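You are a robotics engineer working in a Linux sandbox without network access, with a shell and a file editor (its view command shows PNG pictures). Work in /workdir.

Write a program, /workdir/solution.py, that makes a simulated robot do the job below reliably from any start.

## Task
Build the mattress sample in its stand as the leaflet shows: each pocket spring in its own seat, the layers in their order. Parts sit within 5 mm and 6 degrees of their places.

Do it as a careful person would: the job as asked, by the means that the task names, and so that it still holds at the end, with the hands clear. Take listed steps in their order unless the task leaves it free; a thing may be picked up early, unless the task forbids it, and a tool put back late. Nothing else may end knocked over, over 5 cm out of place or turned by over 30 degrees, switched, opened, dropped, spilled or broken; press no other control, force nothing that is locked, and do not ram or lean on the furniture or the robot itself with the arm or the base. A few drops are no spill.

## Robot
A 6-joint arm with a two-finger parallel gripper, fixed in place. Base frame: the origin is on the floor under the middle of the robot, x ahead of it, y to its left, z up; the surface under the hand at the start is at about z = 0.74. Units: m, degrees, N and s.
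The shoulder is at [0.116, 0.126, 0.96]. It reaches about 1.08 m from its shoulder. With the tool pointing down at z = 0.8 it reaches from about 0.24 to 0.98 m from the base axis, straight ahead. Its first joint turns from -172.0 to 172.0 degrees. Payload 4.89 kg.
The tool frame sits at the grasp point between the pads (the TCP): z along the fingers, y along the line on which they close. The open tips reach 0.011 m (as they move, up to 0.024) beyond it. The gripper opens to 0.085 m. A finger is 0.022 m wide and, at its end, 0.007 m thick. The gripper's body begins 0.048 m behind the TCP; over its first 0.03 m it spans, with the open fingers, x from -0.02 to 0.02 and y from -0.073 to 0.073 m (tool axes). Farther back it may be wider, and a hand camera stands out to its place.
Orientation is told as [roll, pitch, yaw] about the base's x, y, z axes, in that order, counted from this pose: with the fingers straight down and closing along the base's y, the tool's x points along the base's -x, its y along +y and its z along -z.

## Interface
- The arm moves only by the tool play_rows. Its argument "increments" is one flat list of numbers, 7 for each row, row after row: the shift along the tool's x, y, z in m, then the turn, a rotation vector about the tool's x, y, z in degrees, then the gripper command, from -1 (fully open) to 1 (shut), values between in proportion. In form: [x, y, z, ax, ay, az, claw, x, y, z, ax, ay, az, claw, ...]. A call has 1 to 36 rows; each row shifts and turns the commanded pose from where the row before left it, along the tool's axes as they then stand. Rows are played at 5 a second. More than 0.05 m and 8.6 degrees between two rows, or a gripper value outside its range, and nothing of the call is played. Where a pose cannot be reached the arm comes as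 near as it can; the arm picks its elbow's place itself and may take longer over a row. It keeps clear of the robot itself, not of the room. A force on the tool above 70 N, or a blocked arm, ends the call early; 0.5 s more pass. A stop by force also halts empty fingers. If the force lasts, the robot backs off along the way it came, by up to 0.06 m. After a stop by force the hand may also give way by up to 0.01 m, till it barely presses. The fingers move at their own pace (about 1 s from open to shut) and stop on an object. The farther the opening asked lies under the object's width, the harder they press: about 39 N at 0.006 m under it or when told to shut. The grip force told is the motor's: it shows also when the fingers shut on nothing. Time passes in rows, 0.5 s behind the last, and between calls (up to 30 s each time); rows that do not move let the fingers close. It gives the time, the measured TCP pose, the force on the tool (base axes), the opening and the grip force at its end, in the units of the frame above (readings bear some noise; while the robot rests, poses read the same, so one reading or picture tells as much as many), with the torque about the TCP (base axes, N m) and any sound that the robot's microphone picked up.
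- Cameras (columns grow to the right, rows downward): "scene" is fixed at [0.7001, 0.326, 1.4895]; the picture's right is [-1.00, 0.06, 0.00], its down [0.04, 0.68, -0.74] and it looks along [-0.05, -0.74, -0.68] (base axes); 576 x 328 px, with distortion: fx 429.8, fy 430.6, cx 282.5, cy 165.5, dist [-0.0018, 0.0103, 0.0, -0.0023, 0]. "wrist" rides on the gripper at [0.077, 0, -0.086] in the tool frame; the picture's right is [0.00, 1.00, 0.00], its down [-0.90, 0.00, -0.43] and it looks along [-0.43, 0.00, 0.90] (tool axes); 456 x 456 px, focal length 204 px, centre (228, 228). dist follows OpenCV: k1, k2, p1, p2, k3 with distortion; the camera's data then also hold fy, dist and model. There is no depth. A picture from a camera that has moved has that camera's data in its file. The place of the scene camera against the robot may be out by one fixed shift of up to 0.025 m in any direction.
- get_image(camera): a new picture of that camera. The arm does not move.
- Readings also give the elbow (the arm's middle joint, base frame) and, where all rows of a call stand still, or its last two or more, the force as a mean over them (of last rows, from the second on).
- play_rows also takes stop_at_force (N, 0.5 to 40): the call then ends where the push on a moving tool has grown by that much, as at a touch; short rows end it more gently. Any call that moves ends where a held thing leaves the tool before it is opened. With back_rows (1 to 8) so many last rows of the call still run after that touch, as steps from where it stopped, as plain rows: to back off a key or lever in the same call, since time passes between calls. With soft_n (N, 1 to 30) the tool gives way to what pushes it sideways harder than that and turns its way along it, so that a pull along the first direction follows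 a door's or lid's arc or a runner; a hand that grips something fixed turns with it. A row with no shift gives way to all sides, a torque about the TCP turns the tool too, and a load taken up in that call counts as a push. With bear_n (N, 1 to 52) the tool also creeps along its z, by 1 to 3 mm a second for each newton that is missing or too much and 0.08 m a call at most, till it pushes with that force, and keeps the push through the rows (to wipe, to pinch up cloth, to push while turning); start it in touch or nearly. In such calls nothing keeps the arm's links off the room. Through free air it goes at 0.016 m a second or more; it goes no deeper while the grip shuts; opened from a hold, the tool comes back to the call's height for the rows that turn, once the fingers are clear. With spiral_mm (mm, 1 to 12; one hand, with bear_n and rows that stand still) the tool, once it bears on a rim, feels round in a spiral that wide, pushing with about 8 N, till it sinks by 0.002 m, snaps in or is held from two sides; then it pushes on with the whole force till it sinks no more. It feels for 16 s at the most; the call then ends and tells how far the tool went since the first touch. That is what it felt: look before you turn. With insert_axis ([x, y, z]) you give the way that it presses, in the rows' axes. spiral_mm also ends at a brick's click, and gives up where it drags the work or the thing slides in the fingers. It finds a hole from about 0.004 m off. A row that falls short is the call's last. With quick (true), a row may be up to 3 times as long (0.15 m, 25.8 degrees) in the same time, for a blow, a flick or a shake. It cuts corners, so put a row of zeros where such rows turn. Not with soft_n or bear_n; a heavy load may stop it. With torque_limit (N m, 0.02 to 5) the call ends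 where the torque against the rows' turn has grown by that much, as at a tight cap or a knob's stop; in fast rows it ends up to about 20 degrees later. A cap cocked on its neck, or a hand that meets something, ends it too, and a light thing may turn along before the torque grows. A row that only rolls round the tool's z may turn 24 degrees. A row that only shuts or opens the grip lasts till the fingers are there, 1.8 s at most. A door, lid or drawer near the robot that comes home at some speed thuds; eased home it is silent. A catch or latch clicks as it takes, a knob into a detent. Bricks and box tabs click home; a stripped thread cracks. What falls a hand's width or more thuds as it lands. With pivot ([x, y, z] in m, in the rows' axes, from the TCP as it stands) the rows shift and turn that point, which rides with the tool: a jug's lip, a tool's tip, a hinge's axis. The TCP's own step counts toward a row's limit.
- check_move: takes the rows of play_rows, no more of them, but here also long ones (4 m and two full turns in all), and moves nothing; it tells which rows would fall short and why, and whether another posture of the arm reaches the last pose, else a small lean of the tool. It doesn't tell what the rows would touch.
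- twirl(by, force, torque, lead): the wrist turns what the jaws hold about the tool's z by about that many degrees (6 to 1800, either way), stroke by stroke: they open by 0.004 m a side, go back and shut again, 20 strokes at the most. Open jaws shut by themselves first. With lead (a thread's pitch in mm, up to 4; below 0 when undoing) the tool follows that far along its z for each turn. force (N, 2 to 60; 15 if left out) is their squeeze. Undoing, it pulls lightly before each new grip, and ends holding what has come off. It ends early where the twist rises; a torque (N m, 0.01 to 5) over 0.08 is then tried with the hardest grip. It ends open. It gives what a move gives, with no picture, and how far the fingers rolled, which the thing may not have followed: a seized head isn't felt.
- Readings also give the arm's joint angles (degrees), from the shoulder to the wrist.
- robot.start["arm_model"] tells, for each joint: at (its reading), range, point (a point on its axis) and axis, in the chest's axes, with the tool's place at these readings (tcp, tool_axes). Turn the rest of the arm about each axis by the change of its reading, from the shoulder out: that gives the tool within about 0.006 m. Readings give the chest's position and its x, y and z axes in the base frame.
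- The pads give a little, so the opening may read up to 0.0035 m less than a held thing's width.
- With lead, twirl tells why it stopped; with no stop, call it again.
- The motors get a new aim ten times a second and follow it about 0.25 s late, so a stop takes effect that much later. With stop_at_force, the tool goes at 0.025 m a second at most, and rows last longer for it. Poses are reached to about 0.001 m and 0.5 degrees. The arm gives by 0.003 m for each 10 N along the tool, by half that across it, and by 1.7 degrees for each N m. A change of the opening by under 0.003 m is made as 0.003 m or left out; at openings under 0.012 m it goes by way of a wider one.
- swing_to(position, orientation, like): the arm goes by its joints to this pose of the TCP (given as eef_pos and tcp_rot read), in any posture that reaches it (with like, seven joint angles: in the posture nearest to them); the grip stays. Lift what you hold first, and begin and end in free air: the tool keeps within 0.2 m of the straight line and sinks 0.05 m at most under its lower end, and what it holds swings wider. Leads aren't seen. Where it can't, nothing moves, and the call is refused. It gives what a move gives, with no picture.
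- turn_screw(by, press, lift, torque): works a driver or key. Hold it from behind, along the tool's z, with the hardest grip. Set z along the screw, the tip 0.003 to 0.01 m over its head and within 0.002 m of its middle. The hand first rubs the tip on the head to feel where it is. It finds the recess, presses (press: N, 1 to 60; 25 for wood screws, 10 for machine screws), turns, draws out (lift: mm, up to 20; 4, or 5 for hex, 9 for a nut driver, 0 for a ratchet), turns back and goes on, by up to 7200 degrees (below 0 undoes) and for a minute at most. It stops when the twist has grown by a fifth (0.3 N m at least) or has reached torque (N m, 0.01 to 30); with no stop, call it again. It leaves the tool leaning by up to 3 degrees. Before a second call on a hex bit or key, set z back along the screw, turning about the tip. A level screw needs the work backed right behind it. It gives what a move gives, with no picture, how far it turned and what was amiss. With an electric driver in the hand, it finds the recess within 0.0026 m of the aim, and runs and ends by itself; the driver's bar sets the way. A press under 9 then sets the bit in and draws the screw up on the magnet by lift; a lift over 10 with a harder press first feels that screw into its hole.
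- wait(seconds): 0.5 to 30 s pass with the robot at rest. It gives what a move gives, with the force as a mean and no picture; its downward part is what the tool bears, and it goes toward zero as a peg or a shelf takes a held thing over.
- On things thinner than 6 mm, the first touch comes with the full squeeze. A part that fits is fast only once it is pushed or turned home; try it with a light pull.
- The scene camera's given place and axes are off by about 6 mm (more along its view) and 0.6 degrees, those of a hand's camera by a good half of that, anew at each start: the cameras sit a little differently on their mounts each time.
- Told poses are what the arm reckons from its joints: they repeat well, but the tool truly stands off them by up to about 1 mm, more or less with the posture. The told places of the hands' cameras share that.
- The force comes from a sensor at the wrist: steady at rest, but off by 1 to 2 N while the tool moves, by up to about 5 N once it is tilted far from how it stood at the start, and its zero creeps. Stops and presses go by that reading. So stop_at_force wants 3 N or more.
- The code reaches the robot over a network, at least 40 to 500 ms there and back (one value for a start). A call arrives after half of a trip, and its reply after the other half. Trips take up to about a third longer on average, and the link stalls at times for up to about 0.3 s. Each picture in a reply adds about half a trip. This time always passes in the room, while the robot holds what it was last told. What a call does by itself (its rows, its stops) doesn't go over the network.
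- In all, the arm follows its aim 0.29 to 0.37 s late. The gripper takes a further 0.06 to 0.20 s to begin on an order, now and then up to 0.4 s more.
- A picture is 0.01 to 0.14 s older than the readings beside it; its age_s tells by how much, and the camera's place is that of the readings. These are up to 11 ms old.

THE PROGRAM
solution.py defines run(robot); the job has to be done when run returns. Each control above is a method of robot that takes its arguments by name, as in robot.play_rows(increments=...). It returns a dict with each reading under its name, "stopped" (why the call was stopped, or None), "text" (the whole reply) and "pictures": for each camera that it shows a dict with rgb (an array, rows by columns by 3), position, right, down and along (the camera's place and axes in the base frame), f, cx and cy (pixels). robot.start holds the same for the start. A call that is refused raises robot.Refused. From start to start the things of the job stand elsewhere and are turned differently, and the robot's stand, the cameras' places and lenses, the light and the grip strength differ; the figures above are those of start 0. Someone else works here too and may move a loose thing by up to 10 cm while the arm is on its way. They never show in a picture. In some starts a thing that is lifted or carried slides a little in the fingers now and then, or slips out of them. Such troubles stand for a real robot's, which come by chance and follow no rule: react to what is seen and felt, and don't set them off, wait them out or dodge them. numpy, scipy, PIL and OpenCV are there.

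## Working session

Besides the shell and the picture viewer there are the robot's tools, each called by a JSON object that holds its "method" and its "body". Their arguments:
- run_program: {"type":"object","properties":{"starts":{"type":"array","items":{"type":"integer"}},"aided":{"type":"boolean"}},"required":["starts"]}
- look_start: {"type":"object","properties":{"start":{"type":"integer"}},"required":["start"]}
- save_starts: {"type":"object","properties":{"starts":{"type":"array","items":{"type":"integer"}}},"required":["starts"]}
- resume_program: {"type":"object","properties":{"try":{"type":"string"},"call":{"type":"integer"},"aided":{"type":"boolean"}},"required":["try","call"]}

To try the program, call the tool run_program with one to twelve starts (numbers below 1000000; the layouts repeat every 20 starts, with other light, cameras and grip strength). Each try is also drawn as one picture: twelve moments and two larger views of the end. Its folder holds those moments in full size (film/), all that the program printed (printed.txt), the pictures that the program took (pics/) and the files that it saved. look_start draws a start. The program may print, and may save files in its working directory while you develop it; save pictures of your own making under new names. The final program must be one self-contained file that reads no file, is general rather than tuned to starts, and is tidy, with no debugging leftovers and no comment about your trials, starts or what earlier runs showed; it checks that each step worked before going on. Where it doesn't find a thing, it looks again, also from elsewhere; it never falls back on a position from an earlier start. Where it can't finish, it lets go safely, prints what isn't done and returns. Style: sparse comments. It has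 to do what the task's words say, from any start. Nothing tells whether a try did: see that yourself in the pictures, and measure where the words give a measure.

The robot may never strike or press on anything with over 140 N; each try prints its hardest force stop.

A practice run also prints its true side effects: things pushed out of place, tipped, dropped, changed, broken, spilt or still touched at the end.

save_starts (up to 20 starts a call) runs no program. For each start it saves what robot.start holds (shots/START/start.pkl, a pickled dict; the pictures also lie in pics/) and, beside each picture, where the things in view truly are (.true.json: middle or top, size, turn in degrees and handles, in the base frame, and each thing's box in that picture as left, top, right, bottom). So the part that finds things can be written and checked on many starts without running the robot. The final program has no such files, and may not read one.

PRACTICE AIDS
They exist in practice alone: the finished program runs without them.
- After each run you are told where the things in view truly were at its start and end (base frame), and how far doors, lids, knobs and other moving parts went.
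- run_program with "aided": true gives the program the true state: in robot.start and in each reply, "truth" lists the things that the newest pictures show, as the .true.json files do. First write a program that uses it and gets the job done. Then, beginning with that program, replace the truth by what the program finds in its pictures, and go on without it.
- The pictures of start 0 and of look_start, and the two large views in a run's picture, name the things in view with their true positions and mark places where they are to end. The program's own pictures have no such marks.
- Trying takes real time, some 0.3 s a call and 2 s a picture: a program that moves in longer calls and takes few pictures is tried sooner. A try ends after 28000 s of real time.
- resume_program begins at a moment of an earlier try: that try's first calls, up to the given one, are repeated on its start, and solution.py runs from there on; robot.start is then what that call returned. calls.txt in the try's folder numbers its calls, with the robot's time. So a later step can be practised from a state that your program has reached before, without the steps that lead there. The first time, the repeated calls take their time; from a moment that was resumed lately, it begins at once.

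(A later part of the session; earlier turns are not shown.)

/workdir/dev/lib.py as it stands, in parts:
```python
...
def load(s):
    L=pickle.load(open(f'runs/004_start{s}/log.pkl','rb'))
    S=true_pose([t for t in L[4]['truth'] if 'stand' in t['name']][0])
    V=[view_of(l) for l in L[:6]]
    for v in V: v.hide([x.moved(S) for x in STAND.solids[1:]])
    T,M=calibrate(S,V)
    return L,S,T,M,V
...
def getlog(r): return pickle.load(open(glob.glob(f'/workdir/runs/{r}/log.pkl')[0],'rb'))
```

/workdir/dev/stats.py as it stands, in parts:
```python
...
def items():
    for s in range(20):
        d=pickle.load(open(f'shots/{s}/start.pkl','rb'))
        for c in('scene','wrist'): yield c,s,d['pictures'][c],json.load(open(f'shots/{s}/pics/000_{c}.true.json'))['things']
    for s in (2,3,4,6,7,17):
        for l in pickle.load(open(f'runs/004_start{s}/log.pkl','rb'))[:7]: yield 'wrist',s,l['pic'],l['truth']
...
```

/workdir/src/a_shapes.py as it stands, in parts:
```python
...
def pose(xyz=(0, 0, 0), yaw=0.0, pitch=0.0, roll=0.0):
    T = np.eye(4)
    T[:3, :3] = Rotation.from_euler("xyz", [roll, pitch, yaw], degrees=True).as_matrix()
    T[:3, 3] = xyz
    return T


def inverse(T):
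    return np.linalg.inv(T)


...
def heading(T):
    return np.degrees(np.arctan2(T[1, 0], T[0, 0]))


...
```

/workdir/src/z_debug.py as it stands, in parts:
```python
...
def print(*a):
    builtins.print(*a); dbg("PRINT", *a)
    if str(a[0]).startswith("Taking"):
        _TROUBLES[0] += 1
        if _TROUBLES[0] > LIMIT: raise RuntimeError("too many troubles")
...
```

```bash
cd /workdir && cat src/f_job.py src/z_debug.py
```

```text
# ---------------------------------------------------------------- the job

class Job:
    ROUNDS = 32
    # Spots in the stand's frame to look at, each with the hand's yaw against the stand.
    NEAR = ((-0.3, 0.07, 90), (0, 0.07, 90), (0.3, 0.07, 90), (0.12, 0, 180), (-0.12, 0, 0))
    WIDE = ((-0.5, 0.15, 30), (-0.3, -0.2, 60), (0, -0.22, 90), (0.3, -0.2, 120), (0.5, 0.15, 150), (0, 0.2, 160))

    def __init__(self, robot):
        self.arm, self.world = Arm(robot), World()
        self.planner = Planner(self.arm, self.world)
        self.mount = None
        self.held = self.seat = None
        self.located, self.unsure, self.doubts = False, True, []

    # ---- moving

    def mind(self, touch_expected=False):
        """Checks the move just made for a slip or a collision."""
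        arm, part = self.arm, self.held
        if part:
            part.put(arm.tool @ self.seat)
            if not arm.holds():
                self.held = None
                part.put(None)
                raise Trouble(f"the {part.shape.name} slipped out of the fingers")
        if arm.stopped and not touch_expected:
            raise Trouble(f"the arm stopped: {arm.stopped}")

    def go(self, goal, step=0.02):
        self.arm.go(goal, step)
        self.mind()

    def feel(self, goal, force=4):
        """Moves slowly; tells how far short of the goal a touch ended the move."""
        touched = self.arm.feel(goal, force)
        self.mind(touch_expected=True)
        return apart(self.arm.tool, goal) if touched else 0.0

    def travel(self, goals):
        """Takes a clear route to the first goal that has one; tells whether there was any."""
        for goal in goals:
            for path in islice(self.planner.routes(self.arm.tool, goal, self.held, self.seat), 0, 40, 7):
                if self.arm.agrees(path):
                    self.arm.follow(path)
                    self.mind()
                    return True
        return False

    def rise(self, height):
        """Goes straight up, as far as the arm reaches."""
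        for z in np.arange(height - self.arm.tool[2, 3], 0.005, -0.02):
            if self.arm.posture(between(self.arm.tool, raised(self.arm.tool, z), 8))[0].min() > -0.5:
                return self.go(raised(self.arm.tool, z))

    # ---- looking

    def view(self):
        view = View(self.arm.picture("wrist"), self.arm.tool, self.arm.opening, self.mount)
        if self.world.stand.pose is not None:
            self.world.balance(view)
        return view

    def views_of(self, spots):
        stand = self.world.stand.pose
        return [self.view() for x, y, yaw in spots
                if self.travel(self.planner.viewpoints((stand @ pose((x, y, 0)))[:3, 3], heading(stand) + yaw))]

    def find_stand(self):
        """Takes a hint from the scene camera, and sweeps the table where that does not lead to the stand."""
        table = patch(pose(), (-0.6, 1.1), (-1.1, 1.1), (0,), 0.012)
        self.rise(1.06)
        for azimuth in (None, -45, 0, -85, 40, 80):
            if azimuth is not None:
                self.travel(self.planner.viewpoints((pose(yaw=azimuth) @ pose((0.6, 0, 0)))[:3, 3], azimuth))
            for camera in ("scene", "wrist"):
                view = self.view() if camera == "wrist" else View(self.arm.picture(camera))
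                view.balance(patch(self.arm.tool, (-0.3, 0.3), (-0.3, 0.3), (0,), 0.03))
                rating, T = search(STAND, [view], table, spins(4), FLAT)
                if rating > 0.4 and self.confirm_stand(T):
                    return
        raise Trouble("the stand was not found")

    def confirm_stand(self, hint):
        outward = hint[:3, 1] * np.sign(hint[:2, 1] @ hint[:2, 3])
        self.travel(self.planner.viewpoints(hint[:3, 3], np.degrees(np.arctan2(outward[1], outward[0]))))
        view = self.view()
        view.balance(patch(hint, (-0.4, 0.4), (-0.2, 0.2), (0,), 0.03))
        rating, T = search(STAND, [view], patch(hint, (-0.1, 0.1), (-0.1, 0.1), (0,), 0.007), spins(4), FLAT)
        if rating > POOR:
            self.world.move_stand(T)
        return rating > POOR

    def survey(self):
        """Looks at everything from several sides, and further afield for what is missing."""
        world = self.world
        if not self.located:
            self.find_stand()
        views = self.views_of(self.NEAR)
        if len(views) < 2:
            raise Trouble("the hand has no way to its viewpoints")
        if self.mount is None:
            world.prepare(views, world.stand)
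            T, mount = calibrate(best_fit(STAND, slid(world.stand.pose), views, FLAT)[1], views)
            if support(STAND, T, views) > FAIR:
                self.mount = mount
                world.move_stand(T)
        self.located = self.mount is not None and world.track_stand(views)
        if not self.located:
            raise Trouble("the stand is not where it was seen")
        world.take_stock(views)
        for part in world.lost():
            if part.pose is None and part.last_seen is not None:
                x, y = (inverse(world.stand.pose) @ part.last_seen)[:2, 3]
                views += self.views_of([(x + dx, min(y + dy, 0.2), yaw) for dx, dy, yaw in ((-0.1, 0, 20), (0, -0.1, 90), (0.1, 0, 160))])
                world.take_stock(views[-6:])
        if world.lost():
            world.take_stock(views[:5] + self.views_of(self.WIDE))
        self.unsure, self.doubts = False, []

    def look(self):
        """Checks the part in the hand and those near it in a new picture."""
        world, view = self.world, self.view()
        if self.held:
            self.measure_held(view)
        for part in world.parts:
            if part is not self.held and part.pose is not None and not world.covered(part):
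                if np.linalg.norm((part.pose - view.tool)[:2, 3]) < 0.17 and world.track(part, [view]) is False:
                    self.doubts.append(part)
        return view

    def between_fingers(self, part, guess, view, spread):
        """The rating and the pose of a part in or next to the grip."""
        self.world.prepare([view], part)
        shape, best = part.shape.squeezed(self.arm.opening), (0, guess)
        others = [pose((0, 0, 0.007)), pose((0.006, 0, 0)), pose((-0.006, 0, 0))] + [pose(pitch=a) for a in (8, -8, 16, -16)]
        for number, change in enumerate([pose()] + others * bool(self.held)):
            T = fit(shape, view.tool @ change @ inverse(view.tool) @ guess, [view], spread, (10, 7, 4, 3, 2, 2))
            best = max(best, (support(shape, T, [view]) - 0.08 * (number > 0), T), key=lambda c: c[0])
            if best[0] > GOOD:
                break
        return best

    def measure_held(self, view):
        shape = self.held.shape
        self.world.prepare([view], self.held)
        if exposure(shape, view.tool @ self.seat, [view]) < 0.2:
            return
        spread = (0.004, 0.004, 0.005, 3, 3, 0.01) if shape.round else (0.002, 0.002, 0.005, 0.3, 3, 1)
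        rating, T = self.between_fingers(self.held, view.tool @ self.seat, view, spread)
        if rating < POOR:
            raise Trouble(f"the {shape.name} is not in the fingers as it was taken")
        self.seat = inverse(view.tool) @ T
        self.held.put(T)

    # ---- handling

    def reach_next(self):
        """Brings the open hand above the next part, following it if it has been moved."""
        for _ in range(4):
            part, slot, planned, grip = self.planner.next_move()
            self.arm.asked = READY
            if not self.travel([raised(planned, HOVER)]):
                raise Trouble(f"there is no clear way to the {part.shape.name}")
            self.look()
            if self.doubts:
                raise Trouble(f"the {self.doubts[0].shape.name} is not where it was seen")
            tool = aligned(part.shape, part.pose, planned @ inverse(grip)) @ grip
            if apart(tool, planned) < 0.01 and turn_between(tool, planned) < 6:
                if self.planner.room(tool, HOVER, self.planner.obstacles()) > 0.0015:
                    return part, slot, tool, grip
        raise Trouble("the next part does not stay where it was seen")

    def pick(self, part, tool, grip):
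        arm, shape = self.arm, part.shape
        self.go(raised(tool, HOVER))
        if self.feel(tool) > 0.003:
            raise Trouble(f"the hand met something on its way down to the {shape.name}")
        guess, play = self.world.resting(part)
        rating, T = self.between_fingers(part, guess, self.view(), LOOSE if play is LOOSE else (0.003, 0.003, 0.0003, 0.1, 0.1, 1))
        if rating < POOR or apart(T, guess) > 0.006:
            raise Trouble(f"the {shape.name} is not where it was seen")
        arm.grip(SHUT)
        if not arm.holds():
            raise Trouble(f"the fingers closed on nothing instead of the {shape.name}")
        seat = aligned(shape, inverse(arm.tool) @ T, inverse(grip))
        seat[1, 3] = 0
        self.held, self.seat = part, seat
        self.go(raised(arm.tool, LIFT), 0.01)

    def carry(self, slot):
        """Takes the held part to where it can move in; gives the target, or None if there is no way."""
        part, planner = self.held, self.planner
        options = planner.landings(part, self.seat, slot, planner.targets(part, slot))
        for _, target in sorted(options, key=lambda o: o[0] + planner.wrist_travel(self.arm.tool, o[1] @ inverse(self.seat)) / 300):
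            if self.travel(planner.approaches(part, self.seat, slot, target, self.arm.tool)):
                return target
        return None

    def insert(self, slot, target):
        """Lowers the held part into its slot; tells whether it sits right there."""
        part, shape = self.held, self.held.shape

        def tool_at(height):
            places = [T for _, T in self.planner.targets(part, slot)]
            return raised(min(places, key=lambda T: turn_between(T, target)), height) @ inverse(self.seat)

        if not self.world.stand_stays(self.look()):
            raise Trouble("the stand is not where it was seen")
        headroom = self.planner.headroom(part, target, slot)
        if any(map(self.world.in_stand, self.doubts)) or slot not in self.world.progress()[1]:
            raise Trouble("a part in the stand has shifted")
        if not self.travel([tool_at(headroom)]):
            return False
        entry = 0.016 if shape.round else max(headroom - 0.014, 0.012)
        place = self.world.place(slot)[1]
        for _ in range(3):
            if clearance(apply(tool_at(0), hand_points(READY, 0.007)), self.world.stand.solids) < 0:
                break
            self.go(tool_at(headroom))
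            short = 1.0
            if not self.feel(tool_at(entry)):
                self.look()
                self.go(tool_at(entry))
                short = self.feel(tool_at(-0.004))
            if self.spring_seated(place) if shape.round else short < 0.007 or self.layer_eased(place):
                if not shape.round:
                    part.put(aligned(shape, place, part.pose))
                return True
            print(f"The {shape.name} stopped off its place; lifting it again.")
            self.go(raised(self.arm.tool, tool_at(headroom)[2, 3] - self.arm.tool[2, 3]), 0.01)
            self.look()
        return False

    def spring_seated(self, place):
        self.measure_held(self.view())
        off, turn = misfit(self.held.shape, self.held.pose, place)
        return off < 0.003 and turn < 3

    def layer_eased(self, place):
        """Frees a layer whose end rides high on a post and presses it level; tells whether it is down."""
        for _ in range(5):
            self.measure_held(self.view())
            error = inverse(place) @ aligned(self.held.shape, self.held.pose, place)
            slope, height = error[2, 0], error[2, 3]
            if abs(slope) < 0.04 and height < 0.006:
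                return True
            away = -0.0012 * np.sign(slope) * (abs(slope) > 0.025)
            self.go(shifted(self.arm.tool, place[:3, :3] @ (away, 0, 0.002)))
            self.feel(raised(self.arm.tool, -max(height, 0) - 0.007), 8)
        return False

    def set_aside(self):
        """Puts the held part on a free spot of the table, or else down where it is."""
        part = self.held
        target = self.carry(None)
        if target is None:
            lowest = apply(part.pose, part.shape.hull)[:, 2].min()
            self.feel(raised(self.arm.tool, TABLE - lowest))
        else:
            try:
                self.measure_held(self.view())
            except Trouble as trouble:
                print(f"Putting it down as it is: {trouble}.")
            self.go(raised(target, 0.03) @ inverse(self.seat))
            self.feel(raised(target, -0.001) @ inverse(self.seat))
        self.release()

    def release(self):
        self.held = self.seat = None
        self.arm.let_go()
        self.rise(self.arm.tool[2, 3] + HOVER)

    def transfer(self):
        part, slot, tool, grip = self.reach_next()
        self.pick(part, tool, grip)
        target = self.carry(slot) if slot else None
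        if target is not None and self.insert(slot, target):
            self.release()
        else:
            self.unsure = bool(slot)
            self.set_aside()
        self.look()

    def back_off(self):
        """Leaves the hand empty and clear of the things."""
        if self.held:
            self.rise(self.arm.tool[2, 3] + LIFT)
            self.set_aside()
        elif self.arm.asked != READY:
            self.arm.grip(READY)
        self.rise(max(self.arm.tool[2, 3], TABLE + RIM + 0.04))

    def done(self):
        return not self.world.progress()[1]

    def build(self):
        troubled = False
        for _ in range(self.ROUNDS):
            try:
                if troubled:
                    self.back_off()
                    troubled = False
                if self.unsure or self.doubts:
                    self.survey()
                if self.done():
                    return
                self.transfer()
                self.planner.whim = 0.0
            except Trouble as trouble:
                print(f"Taking stock again: {trouble}.")
                troubled = self.unsure = True
                self.planner.whim += 0.5

    def finish(self):
        try:
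            self.back_off()
            self.rise(1.06)
        except Trouble as trouble:
            print(f"While leaving: {trouble}.")
        seated = [] if self.world.stand.pose is None else self.world.progress()[0]
        missing = [part.shape.name for part in self.world.parts if part not in seated]
        print("Not in place: " + ", ".join(missing) + "." if missing else "The sample is built.")


def run(robot):
    job = Job(robot)
    job.build()
    job.finish()


# ================================================================ DEV ONLY
import pickle, time, traceback, builtins
_LOG, _OUT = [], open("debug.txt", "w")
def dbg(*a):
    _OUT.write(" ".join(str(x) for x in a) + "\n"); _OUT.flush()
_TROUBLES = [0]
def print(*a):
    builtins.print(*a); dbg("PRINT", *a)
    if str(a[0]).startswith("Taking"):
        _TROUBLES[0] += 1
        if _TROUBLES[0] > LIMIT: raise RuntimeError("too many troubles")
LIMIT = 10
def mm(v): return np.round(np.asarray(v) * 1000, 1).tolist()
class _Spy:
    def __init__(s, r): s.r, s.start, s.Refused, s.truth, s.t, s.n = r, r.start, r.Refused, None, 0, 0
    def play_rows(s, **k):
        r = s.r.play_rows(**k); s.t = r["time"]; s.last = r; s.n += 1
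        if r["stopped"] or "out of reach" in r["text"]: dbg("   stop", s.n, r["stopped"], r["eef_pos"], r["ft_force"], r["width"], r["grasp_force"], "" if r["stopped"] else r["text"][:200])
        return r
    def wait(s, **k):
        r = s.r.wait(**k); s.n += 1; dbg("   wait", r["width"], r["grasp_force"]); return r
    def check_move(s, **k):
        r = s.r.check_move(**k); s.n += 1
        if "fall short" in r["text"]: dbg("   check", r["text"][:150])
        return r
    def get_image(s, **k):
        r = s.r.get_image(**k); s.truth = r.get("truth"); s.pic = r["pictures"][k["camera"]]; s.n += 1
        return r
def _wrap(cls, name, after):
    f = getattr(cls, name)
    def g(self, *a, **k):
        r = f(self, *a, **k); after(self, r, *a); return r
    setattr(cls, name, g)
def _true(shape, T):
    ts = [t for t in (SPY.truth or [])[:8] if t["name"] in getattr(shape, "name", "stand") or (shape.round and "spring" in t["name"])]
    if T is None or not ts: return ""
    t = min(ts, key=lambda t: np.linalg.norm(t["centre"] - T[:3, 3]))
    return f"err {mm((T[:3, 3] - t['centre']) @ JOB.world.stand.pose[:3, :3])} tilt {t['tilt']}"
def _rel(T):
    if T is None: return None
    D = inverse(JOB.world.stand.pose) @ T
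    return f"{mm(D[:3, 3])} yaw {heading(D):.1f} tilt {tilt(D):.1f}"
def _view(job, v):
    import sys
    tag = [sys._getframe(k).f_code.co_name for k in (2, 3)]
    _LOG.append(dict(cam="wrist", pic=SPY.pic, tool=job.arm.tool, width=job.arm.opening, truth=SPY.truth, mount=job.mount, tag=tag[0] + "<" + tag[1], call=SPY.n,
                     poses=[t.pose for t in (job.world.stand, job.world.leaflet, *job.world.parts)], held=job.held and job.world.parts.index(job.held), seat=job.seat))
    cam = inverse(job.arm.tool @ pose((.077, 0, -.086)) @ pose(pitch=-25.5) @ pose(yaw=90)) @ v.told
    dbg(f" pic {len(_LOG) - 1} call {SPY.n} t {SPY.t} {tag} z {job.arm.tool[2, 3]:.3f} w {job.arm.opening} f {job.arm.squeeze} cam {mm(cam[:3, 3])}")
_wrap(Job, "view", _view)
_wrap(Job, "measure_held", lambda j, r, v: dbg("   held", mm(j.seat[:3, 3]), np.round(np.degrees(to_twist(DOWN @ j.seat)[3:]), 1).tolist(), "at", _rel(j.held.pose), _true(j.held.shape, j.held.pose)))
_wrap(Job, "between_fingers", lambda j, r, p, *a: dbg(f"   fingers {r[0]:.2f}"))
_wrap(Job, "go", lambda j, r, g, *a: dbg("   go", mm((inverse(g) @ j.arm.tool)[:3, 3]), np.round(np.degrees(to_twist(inverse(g) @ j.arm.tool)[3:]), 2).tolist()))
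_wrap(Job, "feel", lambda j, r, g, *a: dbg("   feel", mm((inverse(g) @ j.arm.tool)[:3, 3]), np.round(np.degrees(to_twist(inverse(g) @ j.arm.tool)[3:]), 2).tolist(), SPY.last["ft_force"]))
_wrap(Job, "survey", lambda j, r: dbg("SURVEY mount", mm(j.mount[:3, 3]), "stand", mm(j.world.stand.pose[:2, 3]), "leaflet", _rel(j.world.leaflet.pose), *[f"\n    {p.shape.name} {_rel(p.pose)} {_true(p.shape, p.pose)}" for p in j.world.parts]))
_wrap(World, "track", lambda w, r, p, v: r is not None and (len(v) == 1 or not r) and dbg("   track", p.shape.name, r, _rel(p.pose), p.pose is not None and f"{support(p.shape, p.pose, v):.2f}", _true(p.shape, p.pose)))
_wrap(World, "find", lambda w, r, p, v, *a: dbg("   find", p.shape.name, len(v), _rel(p.pose), p.pose is not None and f"{rate(p.shape, p.pose, v):.2f}", _true(p.shape, p.pose)))
_wrap(World, "track_stand", lambda w, r, v: r is not None and dbg("   stand", r, mm(w.stand.pose[:2, 3]), f"{heading(w.stand.pose):.2f} {support(STAND, w.stand.pose, v):.2f} exp {exposure(STAND, w.stand.pose, v):.2f}"))
_wrap(World, "stand_stays", lambda w, r, v: dbg("   stays", r, f"{support(STAND, w.stand.pose, [v]):.2f} exp {exposure(STAND, w.stand.pose, [v]):.2f}"))
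_wrap(Planner, "next_move", lambda p, r: dbg("MOVE", r[0].shape.name, r[1], "tool in part", mm((inverse(r[0].pose) @ r[2])[:3, 3]), f"lean {180 - tilt(r[2]):.0f}"))
DROPS = 0.4
_insert, _dropped = Job.insert, set()
def _faulty(job, slot, target):
    k = job.world.parts.index(job.held)
    if k not in _dropped:
        _dropped.add(k)
        if np.random.default_rng([k, int(1e5 * abs(job.mount[0, 3]))]).random() < DROPS:
            dbg("INJECT drop", job.held.shape.name, _rel(job.held.pose)); job.arm.grip(READY); job.arm.grip(SHUT); job.mind()
    return _insert(job, slot, target)
Job.insert = _faulty
def run(robot):
    global SPY, JOB
    SPY = _Spy(robot); t0 = time.process_time()
    JOB = Job(SPY)
    try:
        JOB.build(); JOB.finish()
    except Exception:
        dbg(traceback.format_exc()); builtins.print(traceback.format_exc()[-200:])
    dbg("END t", SPY.t, "cpu", round(time.process_time() - t0), "pics", len(_LOG))
    pickle.dump(_LOG, open("log.pkl", "wb"))
```

```bash
cd /workdir && cat dev/lib.py dev/ed.py dev/d.sh dev/show.py; ls dev runs | head -120
```

```text
import glob,pickle,json,sys,time
exec(''.join(open(f).read() for f in sorted(glob.glob('/workdir/src/[a-y]_*.py'))))
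sys.path.insert(0,'/workdir')
from dev.mont import mont
np.set_printoptions(precision=2,suppress=True,linewidth=200)
def tool_of(l): return pose(l['p'],l['rot'][2],l['rot'][1],l['rot'][0])@DOWN
def view_of(l,mount=None): return View(l['pic'],tool_of(l) if l['cam']=='wrist' else None,l['width'],mount if l['cam']=='wrist' else None)
def draw(v,items=(),f=1,mask=True):
    im=np.clip(v.rgb[:,:,::-1],0,255).astype('u1').copy()
    if mask:
        m=cv2.resize((v.reach<8).astype('u1'),None,fx=3,fy=3,interpolation=cv2.INTER_NEAREST)[:im.shape[0],:im.shape[1]]
        im[cv2.morphologyEx(m,cv2.MORPH_GRADIENT,np.ones((2,2),'u1'))>0]=(255,0,255)
    im=cv2.resize(im,None,fx=f,fy=f,interpolation=cv2.INTER_CUBIC)
    for s,T in items:
        p=apply(T,s.outline(v,T)[0]);uv=v.project(p)[0];seen=v.sight(p)[2]
        for q,o in zip(uv,seen):
            if np.abs(q).max()<2000: cv2.circle(im,tuple(int(x) for x in np.rint(((q+.5)*f-.5)*16)),14,(0,0,255) if o else (255,255,0),-1,cv2.LINE_AA,4)
    return im
def true_pose(t):
    c=list(t['centre'])
    if 'stand' in t['name']:c[2]=.74
    return pose(c,t['yaw'])
SH=[FOAM,WHITE,BLUE,BLUE,WHITE,FELT,LATEX,QUILT]
def load(s):
    L=pickle.load(open(f'runs/004_start{s}/log.pkl','rb'))
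    S=true_pose([t for t in L[4]['truth'] if 'stand' in t['name']][0])
    V=[view_of(l) for l in L[:6]]
    for v in V: v.hide([x.moved(S) for x in STAND.solids[1:]])
    T,M=calibrate(S,V)
    return L,S,T,M,V
ALL=[STAND,LEAFLET]+SH
def logview(l): return View(l['pic'],l['tool'],l['width'],l['mount'])
def logworld(l):
    W=World()
    for t,T in zip((W.stand,W.leaflet,*W.parts),l['poses']): t.put(T)
    return W
def getlog(r): return pickle.load(open(glob.glob(f'/workdir/runs/{r}/log.pkl')[0],'rb'))
def sub(f,a,b):
    s=open(f).read(); assert s.count(a)==1,(f,s.count(a),a); open(f,'w').write(s.replace(a,b))
def block(f,start,end,new):
    s=open(f).read(); i=s.index(start); j=s.index(end,i+1) if end else len(s); open(f,'w').write(s[:i]+new+s[j:])
A,B,C,D,E,F,Z=['/workdir/src/'+x for x in('a_shapes.py','b_vision.py','c_world.py','d_arm.py','e_plan.py','f_job.py','z_debug.py')]
#!/bin/sh
# compact debug view: d.sh run [from-pattern]
grep -v -e "^   go" -e "views_of" -e "^    [a-z]" runs/$1/debug.txt | sed -e 's/ cam \[.*//' -e 's/the force on the tool changed.*tool got/F/' -e "s/', '/</" | cut -c1-190
from dev.lib import *
# usage: show run idx...  (draws the poses known at the next picture)
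L=getlog(sys.argv[1]);ims=[];idx=[int(i) for i in sys.argv[2:]]
for i in idx:
    l=L[i];n=L[min(i+1,len(L)-1)];v=logview(l);P=list(n['poses'])
    if l['held'] is not None: P[l['held']+2]=l['tool']@(n['seat'] if n['held']==l['held'] else l['seat'])
    elif n['held'] is not None: P[n['held']+2]=l['poses'][n['held']+2]
    v.hide([])
    im=draw(v,[],1,False)
    for k,(s,T) in enumerate(zip(ALL,P)):
        if T is None: continue
        v.hide([x.moved(U) for j,(u,U) in enumerate(zip(ALL,P)) if j!=k and U is not None for x in u.solids])
        p=apply(T,s.outline(v,T)[0]);uv=v.project(p)[0][v.sight(p)[2]]
        for q in uv: cv2.circle(im,tuple(int(x) for x in np.rint(q*16)),10,(0,0,255),-1,cv2.LINE_AA,4)
    ims.append(im)
mont(ims,'pics/w.png',min(4,len(ims)),tags=[f"{i} {L[i]['tag']}" for i in idx])
dev:
base0.py
base1.py
d.sh
ed.py
kin.py
leaf.py
lib.py
mont.py
mounts.pkl
show.py
show_held.py
stats.py
t_bias.py
t_cal.py
t_geo.py
t_hand.py
t_held.py
t_leaf.py
t_lying.py
t_plan.py
t_quilt.py
t_rim.py
t_search.py
t_seat.py
t_spr.py
t_sq.py
t_st.py
t_st2.py
t_world.py
t_zoom.py
tri.py

runs:
002_start0
003_start0
004_start14
004_start17
004_start2
004_start3
004_start4
004_start6
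004_start7
004_start9
005_start14
006_start9
007_start17
007_start4
008_start4
009_start17
009_start2
009_start3
009_start4
010_start0
010_start10
010_start14
010_start2
010_start3
010_start4
010_start5
010_start9
011_start10
012_start10
013_start1
013_start11
013_start12
013_start13
013_start15
013_start16
013_start18
013_start19
013_start6
013_start7
013_start8
013_start9
014_start12
015_start12
016_start12
017_start12
018_start12
019_start12
020_start1
020_start12
020_start16
020_start19
020_start5
020_start7
```

```bash
cd /workdir && for s in 1 12 16 19 5 7; do echo "== $s"; grep -E "INJECT|PRINT|END|MOVE" runs/020_start$s/debug.txt | cut -c1-130 | head -40; done
```

```text
== 1
MOVE base foam (0, 0) tool in part [0.0, -0.0, 12.9] lean 0
MOVE white spring (1, 0) tool in part [0.0, 0.0, 30.0] lean 0
INJECT drop white spring [-80.9, 88.9, 211.1] yaw -179.9 tilt 0.3
PRINT Taking stock again: the white spring slipped out of the fingers.
MOVE white spring (1, 0) tool in part [-0.0, 0.0, 30.0] lean 0
MOVE blue spring (1, 1) tool in part [-0.0, 0.0, 30.0] lean 0
MOVE blue spring (1, 2) tool in part [0.0, -0.0, 30.0] lean 0
INJECT drop blue spring [27.3, 89.1, 211.0] yaw -179.9 tilt 0.1
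PRINT Taking stock again: the blue spring slipped out of the fingers.
MOVE blue spring (1, 2) tool in part [0.0, -0.0, 30.0] lean 0
MOVE white spring (1, 3) tool in part [0.0, 0.0, 30.0] lean 0
MOVE felt pad (2, 0) tool in part [25.0, 0.0, 16.9] lean 0
MOVE latex layer (3, 0) tool in part [25.0, -0.0, 12.9] lean 0
MOVE quilted top (4, 0) tool in part [-25.0, -0.0, 11.9] lean 0
INJECT drop quilted top [0.4, 90.1, 216.2] yaw 179.7 tilt 0.0
PRINT Taking stock again: the quilted top slipped out of the fingers.
PRINT Taking stock again: no part of the next step can be taken.
PRINT Taking stock again: no part of the next step can be taken.
PRINT Taking stock again: no part of the next step can be taken.
MOVE latex layer None tool in part [25.0, -0.0, 12.9] lean 0
PRINT Taking stock again: no part of the next step can be taken.
MOVE felt pad None tool in part [25.0, 0.0, 16.9] lean 0
MOVE blue spring None tool in part [0.0, 0.0, 0.0] lean 19
PRINT Taking stock again: the blue spring is not where it was seen.
MOVE blue spring None tool in part [0.0, 0.0, 30.0] lean 1
MOVE white spring None tool in part [0.0, 0.0, 30.0] lean 0
PRINT Taking stock again: no part of the next step can be taken.
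PRINT Taking stock again: no part of the next step can be taken.
PRINT Taking stock again: no part of the next step can be taken.
END t 885.0 cpu 85 pics 122
== 12
MOVE base foam (0, 0) tool in part [0.0, 0.0, 12.9] lean 0
INJECT drop base foam [0.8, -87.5, 216.0] yaw 0.2 tilt 0.2
PRINT Taking stock again: the base foam slipped out of the fingers.
PRINT Taking stock again: no part of the next step can be taken.
PRINT Taking stock again: no part of the next step can be taken.
PRINT Taking stock again: no part of the next step can be taken.
PRINT Taking stock again: no part of the next step can be taken.
PRINT Taking stock again: no part of the next step can be taken.
PRINT Taking stock again: no part of the next step can be taken.
PRINT Taking stock again: no part of the next step can be taken.
PRINT Taking stock again: no part of the next step can be taken.
PRINT Taking stock again: no part of the next step can be taken.
PRINT Taking stock again: no part of the next step can be taken.
END t 359.7 cpu 29 pics 58
== 16
MOVE base foam (0, 0) tool in part [-0.0, -0.0, 12.9] lean 0
MOVE white spring (1, 0) tool in part [-0.0, 0.0, 30.0] lean 0
MOVE blue spring (1, 1) tool in part [0.0, -0.0, 30.0] lean 0
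PRINT Taking stock again: the blue spring slipped out of the fingers.
MOVE blue spring (1, 1) tool in part [0.0, 0.0, 30.0] lean 0
PRINT Taking stock again: the blue spring is not where it was seen.
MOVE blue spring (1, 1) tool in part [0.0, 0.0, 30.0] lean 0
MOVE blue spring (1, 2) tool in part [-0.0, 0.0, 30.0] lean 0
MOVE white spring (1, 3) tool in part [-0.0, 0.0, 30.0] lean 0
MOVE felt pad (2, 0) tool in part [25.0, 0.0, 16.9] lean 0
MOVE latex layer (3, 0) tool in part [25.0, 0.0, 12.9] lean 0
INJECT drop latex layer [-1.1, 90.3, 217.0] yaw -179.8 tilt 0.1
PRINT Taking stock again: the latex layer slipped out of the fingers.
MOVE felt pad None tool in part [25.0, 0.0, 16.9] lean 1
MOVE blue spring None tool in part [-0.0, -0.0, 30.0] lean 1
MOVE white spring None tool in part [0.0, 0.0, 30.0] lean 0
MOVE latex layer None tool in part [-25.0, 0.0, 12.9] lean 10
PRINT Taking stock again: the hand met something on its way down to the latex layer.
MOVE blue spring None tool in part [0.0, 0.0, 0.0] lean 34
PRINT Taking stock again: no part of the next step can be taken.
MOVE white spring (1, 0) tool in part [0.0, 0.0, 30.0] lean 0
PRINT The white spring stopped off its place; lifting it again.
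PRINT The white spring stopped off its place; lifting it again.
PRINT The white spring stopped off its place; lifting it again.
MOVE white spring (1, 0) tool in part [0.0, 0.0, 30.0] lean 0
PRINT The white spring stopped off its place; lifting it again.
PRINT The white spring stopped off its place; lifting it again.
PRINT The white spring stopped off its place; lifting it again.
MOVE white spring (1, 0) tool in part [-0.0, 0.0, 30.0] lean 0
PRINT The white spring stopped off its place; lifting it again.
PRINT The white spring stopped off its place; lifting it again.
PRINT The white spring stopped off its place; lifting it again.
MOVE white spring (1, 0) tool in part [0.0, 0.0, 30.0] lean 0
PRINT The white spring stopped off its place; lifting it again.
PRINT The white spring stopped off its place; lifting it again.
PRINT The white spring stopped off its place; lifting it again.
MOVE white spring (1, 0) tool in part [0.0, -0.0, 30.0] lean 0
PRINT The white spring stopped off its place; lifting it again.
PRINT The white spring stopped off its place; lifting it again.
PRINT The white spring stopped off its place; lifting it again.
== 19
MOVE base foam (0, 0) tool in part [-0.0, -0.0, 12.9] lean 0
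INJECT drop base foam [0.8, -91.1, 216.0] yaw -0.1 tilt 0.4
PRINT Taking stock again: the base foam slipped out of the fingers.
PRINT Taking stock again: no part of the next step can be taken.
PRINT Taking stock again: no part of the next step can be taken.
PRINT Taking stock again: no part of the next step can be taken.
PRINT Taking stock again: no part of the next step can be taken.
PRINT Taking stock again: no part of the next step can be taken.
PRINT Taking stock again: no part of the next step can be taken.
PRINT Taking stock again: no part of the next step can be taken.
PRINT Taking stock again: no part of the next step can be taken.
PRINT Taking stock again: no part of the next step can be taken.
PRINT Taking stock again: no part of the next step can be taken.
END t 373.9 cpu 29 pics 58
== 5
MOVE base foam (0, 0) tool in part [0.0, -0.0, 12.9] lean 0
INJECT drop base foam [0.2, 90.0, 215.6] yaw -0.0 tilt 0.1
PRINT Taking stock again: the base foam slipped out of the fingers.
MOVE white spring None tool in part [0.0, 0.0, 30.0] lean 0
MOVE blue spring None tool in part [-0.0, 0.0, 30.0] lean 0
PRINT Taking stock again: no part of the next step can be taken.
PRINT Taking stock again: no part of the next step can be taken.
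PRINT Taking stock again: no part of the next step can be taken.
PRINT Taking stock again: no part of the next step can be taken.
PRINT Taking stock again: no part of the next step can be taken.
PRINT Taking stock again: no part of the next step can be taken.
PRINT Taking stock again: no part of the next step can be taken.
PRINT Taking stock again: no part of the next step can be taken.
PRINT Taking stock again: no part of the next step can be taken.
PRINT Taking stock again: no part of the next step can be taken.
END t 418.8 cpu 29 pics 66
== 7
MOVE base foam (0, 0) tool in part [-0.0, -0.0, 12.9] lean 0
MOVE white spring (1, 0) tool in part [0.0, 0.0, 30.0] lean 0
INJECT drop white spring [-81.2, 89.2, 211.0] yaw -179.9 tilt 0.1
PRINT Taking stock again: the white spring slipped out of the fingers.
MOVE white spring (1, 0) tool in part [-0.0, 0.0, 30.0] lean 0
MOVE blue spring (1, 1) tool in part [-0.0, 0.0, 30.0] lean 0
INJECT drop blue spring [-26.9, 89.9, 211.5] yaw -179.8 tilt 0.1
PRINT Taking stock again: the blue spring slipped out of the fingers.
MOVE blue spring (1, 1) tool in part [0.0, 0.0, 30.0] lean 0
MOVE white spring (1, 0) tool in part [0.0, 0.0, 30.0] lean 0
MOVE blue spring (1, 2) tool in part [-0.0, 0.0, 30.0] lean 0
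INJECT drop blue spring [27.3, 89.0, 210.8] yaw -180.0 tilt 0.0
PRINT Taking stock again: the blue spring slipped out of the fingers.
MOVE blue spring (1, 2) tool in part [0.0, -0.0, 30.0] lean 0
MOVE white spring (1, 0) tool in part [-0.0, 0.0, 30.0] lean 1
MOVE white spring (1, 3) tool in part [-0.0, 0.0, 30.0] lean 0
MOVE felt pad (2, 0) tool in part [-25.0, 0.0, 16.9] lean 0
MOVE latex layer (3, 0) tool in part [25.0, 0.0, 12.9] lean 0
MOVE quilted top (4, 0) tool in part [25.0, -0.0, 11.9] lean 0
INJECT drop quilted top [0.3, 91.0, 214.8] yaw 179.8 tilt 0.3
PRINT Taking stock again: the quilted top slipped out of the fingers.
MOVE latex layer None tool in part [25.0, 0.0, 12.9] lean 0
PRINT Taking stock again: no part of the next step can be taken.
PRINT Taking stock again: no part of the next step can be taken.
PRINT Taking stock again: the stand is not where it was seen.
PRINT Taking stock again: the stand is not where it was seen.
PRINT Taking stock again: the stand was not found.
PRINT Taking stock again: the stand was not found.
PRINT Taking stock again: the stand is not where it was seen.
END t 1384.5 cpu 115 pics 188
```

```bash
cd /workdir && python3 - <<'E'
from dev.lib import *
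L=getlog('020_start1')
for t in L[2]['truth']: print({k:(np.round(v,3).tolist() if isinstance(v,(list,np.ndarray)) else v) for k,v in t.items()})
E
ls runs/020_start1 runs/020_start1/film
```

```text
{'name': 'base foam', 'centre': [0.551, 0.531, 0.752], 'size': [0.256, 0.056, 0.024], 'yaw': 46.0, 'tilt': 0, 'foot_top_z': [0.74, 0.764]}
{'name': 'pocket spring', 'centre': [0.71, 0.224, 0.79], 'size': [0.051, 0.051, 0.1], 'yaw': 116.0, 'tilt': 0, 'foot_top_z': [0.74, 0.84]}
{'name': 'pocket spring', 'centre': [0.797, 0.24, 0.79], 'size': [0.051, 0.051, 0.1], 'yaw': 85.0, 'tilt': 0, 'foot_top_z': [0.74, 0.84]}
{'name': 'pocket spring', 'centre': [0.762, 0.13, 0.79], 'size': [0.051, 0.051, 0.1], 'yaw': 92.0, 'tilt': 0, 'foot_top_z': [0.74, 0.84]}
{'name': 'pocket spring', 'centre': [0.705, 0.051, 0.79], 'size': [0.051, 0.051, 0.1], 'yaw': 176.0, 'tilt': 0, 'foot_top_z': [0.74, 0.84]}
{'name': 'felt pad', 'centre': [0.659, -0.246, 0.748], 'size': [0.256, 0.056, 0.016], 'yaw': -134.0, 'tilt': 0, 'foot_top_z': [0.74, 0.756]}
{'name': 'latex layer', 'centre': [0.583, 0.372, 0.752], 'size': [0.256, 0.056, 0.024], 'yaw': 0.0, 'tilt': 0, 'foot_top_z': [0.74, 0.764]}
{'name': 'quilted top', 'centre': [0.61, -0.066, 0.753], 'size': [0.256, 0.056, 0.026], 'yaw': 5.0, 'tilt': 0, 'foot_top_z': [0.74, 0.766]}
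{'name': 'upper pole', 'centre': [0.735, 0.785, 0.834], 'size': [0.024, 0.024, 0.164], 'yaw': -90.0, 'tilt': 0, 'foot_top_z': [0.752, 0.916]}
{'name': 'thread guide bar', 'centre': [0.62, 0.71, 0.748], 'size': [0.189, 0.024, 0.016], 'yaw': 0.0, 'tilt': 0, 'foot_top_z': [0.74, 0.756]}
{'name': 'cone spindle', 'centre': [0.65, 0.795, 0.787], 'size': [0.024, 0.024, 0.095], 'yaw': 0.0, 'tilt': 0, 'foot_top_z': [0.74, 0.835]}
{'name': 'sample stand', 'centre': [0.57, 0.15, 0.831], 'size': [0.31, 0.11, 0.182], 'yaw': -90.0, 'tilt': 0, 'foot_top_z': [0.74, 0.922]}
runs/020_start1:
calls.txt
debug.txt
film
film.png
log.pkl
pics
printed.txt
solution.py

runs/020_start1/film:
00_0s.png
01_35s.png
02_65s.png
03_107s.png
04_160s.png
05_203s.png
06_290s.png
07_361s.png
08_499s.png
09_700s.png
10_779s.png
11_885s.png
```

View /workdir/runs/020_start1/film.png

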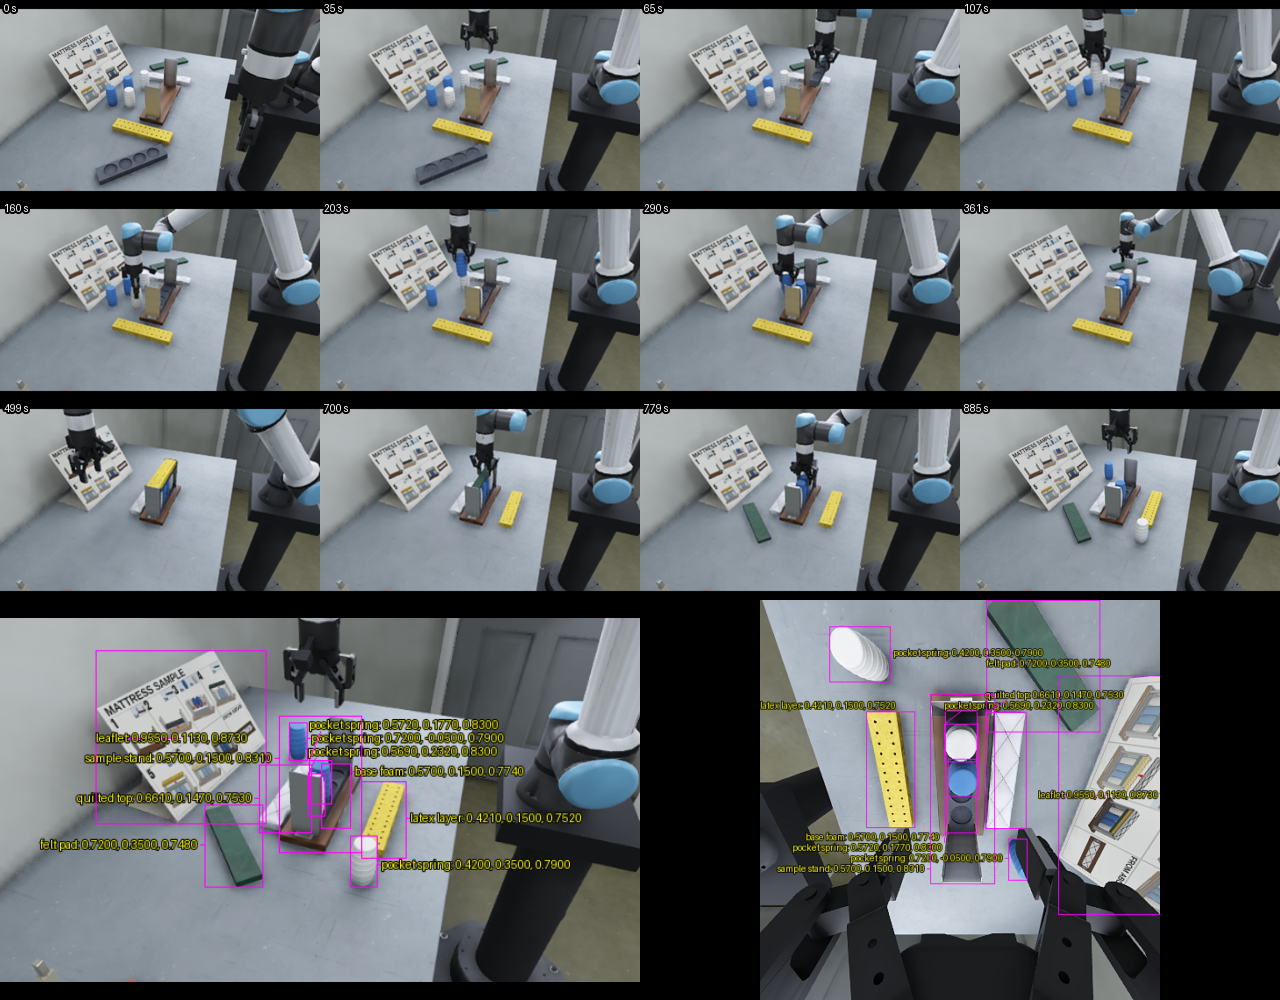

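```bash
cd /workdir && python3 - <<'E'
from dev.lib import *
# layout stats in the stand's frame
import json
for s in range(20):
    fs=glob.glob(f'shots/{s}/**/*scene*.true.json',recursive=True)
    if not fs: print(s,'none'); continue
    T=json.load(open(fs[0])); T=T['things'] if isinstance(T,dict) and 'things' in T else T
    st=[t for t in T if 'stand' in t['name'] and 'sample' in t['name']]
    if not st: print(s,'nostand'); continue
    st=st[0]; S=pose(list(st['centre'][:2])+[.74],st['yaw'])
    if S[:2,1]@S[:2,3]<0: S=S@pose(yaw=180)
    out=[]
    for t in T:
        p=(inverse(S)@pose(t['centre']))[:2,3]
        out.append(f"{t['name'][:6]}({p[0]*100:.0f},{p[1]*100:.0f})")
    print(s,np.round(S[:2,3],2),round(heading(S)),' '.join(out))
E
```

```text
0 [ 0.58 -0.37] -135 base f(-34,11) pocket(3,19) pocket(-7,15) pocket(11,23) pocket(14,13) felt p(42,4) latex (-24,5) quilte(25,4) sample(0,0)
1 nostand
2 [ 0.51 -0.44] -135 base f(-33,5) pocket(-5,14) pocket(-13,16) pocket(11,20) pocket(0,23) felt p(35,-4) latex (-23,10) quilte(23,0) sample(0,0)
3 [ 0.47 -0.4 ] -135 base f(-38,4) pocket(-12,11) pocket(-15,23) pocket(11,22) pocket(3,15) felt p(36,-1) latex (-22,-1) quilte(20,4) sample(-0,0)
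4 [0.57 0.1 ] -90 base f(-38,6) pocket(-3,15) pocket(-12,16) pocket(8,20) pocket(6,12) felt p(33,10) latex (-21,5) quilte(20,9) sample(0,0)
5 nostand
6 [ 0.58 -0.37] -135 base f(-31,-4) pocket(-4,13) pocket(-14,14) pocket(-4,21) pocket(11,15) felt p(35,9) latex (-23,10) quilte(22,4) sample(0,0)
7 [ 0.47 -0.47] -135 base f(-33,0) pocket(-1,20) pocket(10,12) pocket(-23,20) pocket(9,25) felt p(31,10) latex (-21,-6) quilte(21,14) sample(-0,0)
8 [ 0.55 -0.4 ] -135 base f(-38,7) pocket(10,12) pocket(-12,12) pocket(-11,21) pocket(-2,15) felt p(38,-5) latex (-21,9) quilte(21,4) sample(0,-0) leafle(6,38)
9 [ 0.1  -0.57] 180 base f(-30,8) pocket(4,24) pocket(-10,11) pocket(3,12) pocket(12,17) felt p(33,-9) latex (-21,2) quilte(23,2) sample(0,0)
10 [ 0.54 -0.33] -135 base f(-40,1) pocket(13,18) pocket(-12,12) pocket(3,13) pocket(42,8) felt p(30,7) latex (-20,-1) quilte(21,9) sample(-0,0)
11 [0.57 0.05] -90 base f(-34,-4) pocket(12,22) pocket(-13,17) pocket(-0,22) pocket(14,13) felt p(40,1) latex (-22,8) quilte(24,10) sample(0,0)
12 [ 0.47 -0.4 ] -135 base f(-40,14) pocket(10,22) pocket(-7,15) pocket(20,23) pocket(2,12) felt p(34,12) latex (-21,13) quilte(22,3) sample(-0,0)
13 [0.57 0.05] -90 base f(-38,10) pocket(-9,24) pocket(-7,15) pocket(6,12) pocket(13,21) felt p(44,6) latex (-21,7) quilte(23,-1) sample(0,0)
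14 [ 0.1  -0.57] 180 base f(-34,5) pocket(-10,14) pocket(0,19) pocket(-12,23) pocket(9,16) felt p(42,12) latex (-21,6) quilte(22,-3) sample(0,0)
15 [ 0.15 -0.57] 180 base f(-40,17) pocket(-2,21) pocket(-12,14) pocket(13,25) pocket(13,13) felt p(42,1) latex (-22,7) quilte(25,3) sample(0,0)
16 [0.57 0.15] -90 base f(-40,7) pocket(-10,19) pocket(-12,11) pocket(1,20) pocket(13,17) felt p(37,5) latex (-23,2) quilte(20,-3) sample(0,0)
17 [0.57 0.  ] -90 base f(-41,6) pocket(3,12) pocket(-13,18) pocket(11,17) pocket(-1,23) felt p(36,2) latex (-22,7) quilte(22,4) sample(0,0)
18 nostand
19 nostand
```

```bash
cd /workdir && for r in runs/0{09,10,13}_*; do if grep -q "slipped\|not in the fingers" $r/debug.txt 2>/dev/null; then echo "== $r"; grep -B3 -A14 "slipped\|not in the fingers" $r/debug.txt | grep -E "stop|slipped|fingers as|find|held" | cut -c1-170 | head -8; fi; done
```

```text
== runs/009_start2
PRINT Taking stock again: the base foam is not in the fingers as it was taken.
   held [-0.1, 1.0, 14.1] [-0.1, -12.5, -0.1] at [0.7, -150.2, 51.1] yaw 179.9 tilt 16.5 err [0.3, -0.4, -0.9] tilt 17
   stop 73 stopped in row 8: the force on the tool changed by as much as was asked; the commanded pose now lies on the row's line, as far along as the tool got [0.4025, -
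PRINT Taking stock again: the base foam is not in the fingers as it was taken.
PRINT Putting it down as it is: the base foam is not in the fingers as it was taken.
== runs/009_start3
PRINT Taking stock again: the blue spring is not in the fingers as it was taken.
   stop 106 stopped in row 3: the held thing left the tool; the commanded pose is now the measured one [0.3609, -0.5182, 0.9031] [0.0, 0.1, -0.3] 0.04 0.0 
PRINT Taking stock again: the blue spring slipped out of the fingers.
   find quilted top 5 [182.8, 39.4, 12.5] yaw -90.0 tilt 0.0 0.92 err [1.0, -0.8, -1.1] tilt 0
   find base foam 5 None False 
   find base foam 5 [82.9, -300.4, 159.2] yaw -109.2 tilt 49.7 0.51 err [82.7, -301.1, 124.5] tilt 0
   find blue spring 5 [-12.7, -0.9, 97.4] yaw 176.4 tilt 30.8 0.52 err [18.2, -0.9, 5.7] tilt 2
   find blue spring 5 None False 
== runs/009_start4
PRINT Taking stock again: the base foam is not in the fingers as it was taken.
PRINT Putting it down as it is: the base foam is not in the fingers as it was taken.
   stop 184 stopped in row 1: the held thing left the tool; the commanded pose is now the measured one [0.6715, -0.2312, 0.7887] [-0.4, 0.1, 0.7] 0.04 0.0 
PRINT Taking stock again: the felt pad slipped out of the fingers.
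   find felt pad 5 [331.4, 100.8, 8.0] yaw -106.8 tilt 0.1 0.94 err [1.1, 0.6, -0.5] tilt 0
   stop 275 stopped in row 4: the held thing left the tool; the commanded pose is now the measured one [0.5712, 0.0916, 0.9267] [0.0, -0.2, 0.6] 0.04 0.2 
PRINT Taking stock again: the felt pad slipped out of the fingers.
    raise Trouble(f"the {part.shape.name} slipped out of the fingers")
== runs/010_start0
   stop 206 stopped in row 7: the held thing left the tool; the commanded pose is now the measured one [0.4901, -0.5911, 0.7895] [0.2, -0.4, 0.5] 0.0321 0.0 
PRINT Taking stock again: the quilted top slipped out of the fingers.
   find quilted top 5 [244.1, 52.8, 11.6] yaw -75.3 tilt 0.0 0.96 err [-0.1, 0.3, -0.5] tilt 0
== runs/010_start3
   stop 52 stopped in row 11: the held thing left the tool; the commanded pose is now the measured one [0.593, -0.4114, 0.9604] [-0.4, -0.2, -0.6] 0.0329 0.1 
PRINT Taking stock again: the white spring slipped out of the fingers.
   find white spring 5 [-87.2, 81.3, 50.9] yaw 4.6 tilt 0.1 0.94 err [0.7, -0.0, -0.4] tilt 0
== runs/010_start4
PRINT Taking stock again: the base foam is not in the fingers as it was taken.
   held [-0.7, 0.3, 15.4] [-0.0, -10.3, 0.1] at [-100.3, -189.8, 51.3] yaw 0.2 tilt 17.8 err [1.5, -0.1, -0.4] tilt 18
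== runs/010_start5
   stop 116 stopped in row 12: the held thing left the tool; the commanded pose is now the measured one [0.0242, -0.6614, 0.9044] [-0.9, 0.4, -0.1] 0.0325 0.1 
PRINT Taking stock again: the blue spring slipped out of the fingers.
   find blue spring 5 [35.3, 131.5, 49.1] yaw 178.4 tilt 0.1 0.95 err [0.5, 0.0, -0.2] tilt 0
== runs/013_start15
PRINT Taking stock again: the white spring is not in the fingers as it was taken.
   held [0.5, -0.2, 29.9] [-0.0, -0.1, 0.0] at [100.7, 151.0, 89.8] yaw -179.9 tilt 0.9 err [-2.0, -0.1, 0.1] tilt 1
   stop 132 stopped in row 8: the force on the tool changed by as much as was asked; the commanded pose now lies on the row's line, as far along as the tool got [0.0506, 
== runs/013_start19
   stop 117 stopped in row 12: the held thing left the tool; the commanded pose is now the measured one [0.5149, -0.5594, 0.8948] [-0.9, 0.8, -0.6] 0.0324 0.0 
PRINT Taking stock again: the white spring slipped out of the fingers.
   find white spring 5 [74.0, 107.9, 25.7] yaw -87.8 tilt 89.7 0.93 err [0.3, 0.2, -1.1] tilt 90
PRINT Putting it down as it is: the white spring is not in the fingers as it was taken.
   stop 200 stopped in row 4: the force on the tool changed by as much as was asked; the commanded pose now lies on the row's line, as far along as the tool got [0.5668, 
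   find white spring 5 [100.6, 141.0, 24.6] yaw 91.3 tilt 89.7 0.95 err [0.5, -0.0, -1.2] tilt 90
== runs/013_start6
   stop 74 stopped in row 6: the held thing left the tool; the commanded pose is now the measured one [0.7395, -0.3826, 0.8904] [0.1, 0.0, -0.3] 0.032 0.1 
PRINT Taking stock again: the blue spring slipped out of the fingers.
   find blue spring 5 [-139.3, 141.3, 49.4] yaw -26.4 tilt 0.1 0.99 err [1.1, 0.2, 0.1] tilt 0
== runs/013_start7
PRINT Taking stock again: the white spring is not in the fingers as it was taken.
   held [-0.8, 0.1, 28.9] [0.2, 0.5, -0.0] at [-101.1, 149.2, 90.7] yaw 45.0 tilt 0.9 err [-0.9, 0.2, 1.5] tilt 1
   stop 67 stopped in row 8: the force on the tool changed by as much as was asked; the commanded pose now lies on the row's line, as far along as the tool got [0.651, -0
PRINT Taking stock again: the white spring is not in the fingers as it was taken.
   held [1.1, -0.4, 28.7] [0.1, 0.3, 0.0] at [-100.3, 149.7, 89.5] yaw 44.7 tilt 0.6 err [-1.4, -0.4, 1.5] tilt 1
   stop 110 stopped in row 8: the force on the tool changed by as much as was asked; the commanded pose now lies on the row's line, as far along as the tool got [0.6525, 
PRINT Taking stock again: the white spring is not in the fingers as it was taken.
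   held [-0.2, 1.2, 29.3] [-0.3, 0.0, 0.0] at [-100.2, 147.4, 89.9] yaw 135.0 tilt 0.6 err [-2.0, -0.8, 1.1] tilt 1
== runs/013_start9
   stop 140 stopped in row 35: the held thing left the tool; the commanded pose is now the measured one [0.039, -0.7193, 0.8189] [0.3, 0.9, -0.3] 0.0317 0.2 
PRINT Taking stock again: the felt pad slipped out of the fingers.
   find felt pad 5 [49.8, 148.5, 7.9] yaw 180.0 tilt 0.1 0.92 err [0.3, 0.4, -0.7] tilt 0
```

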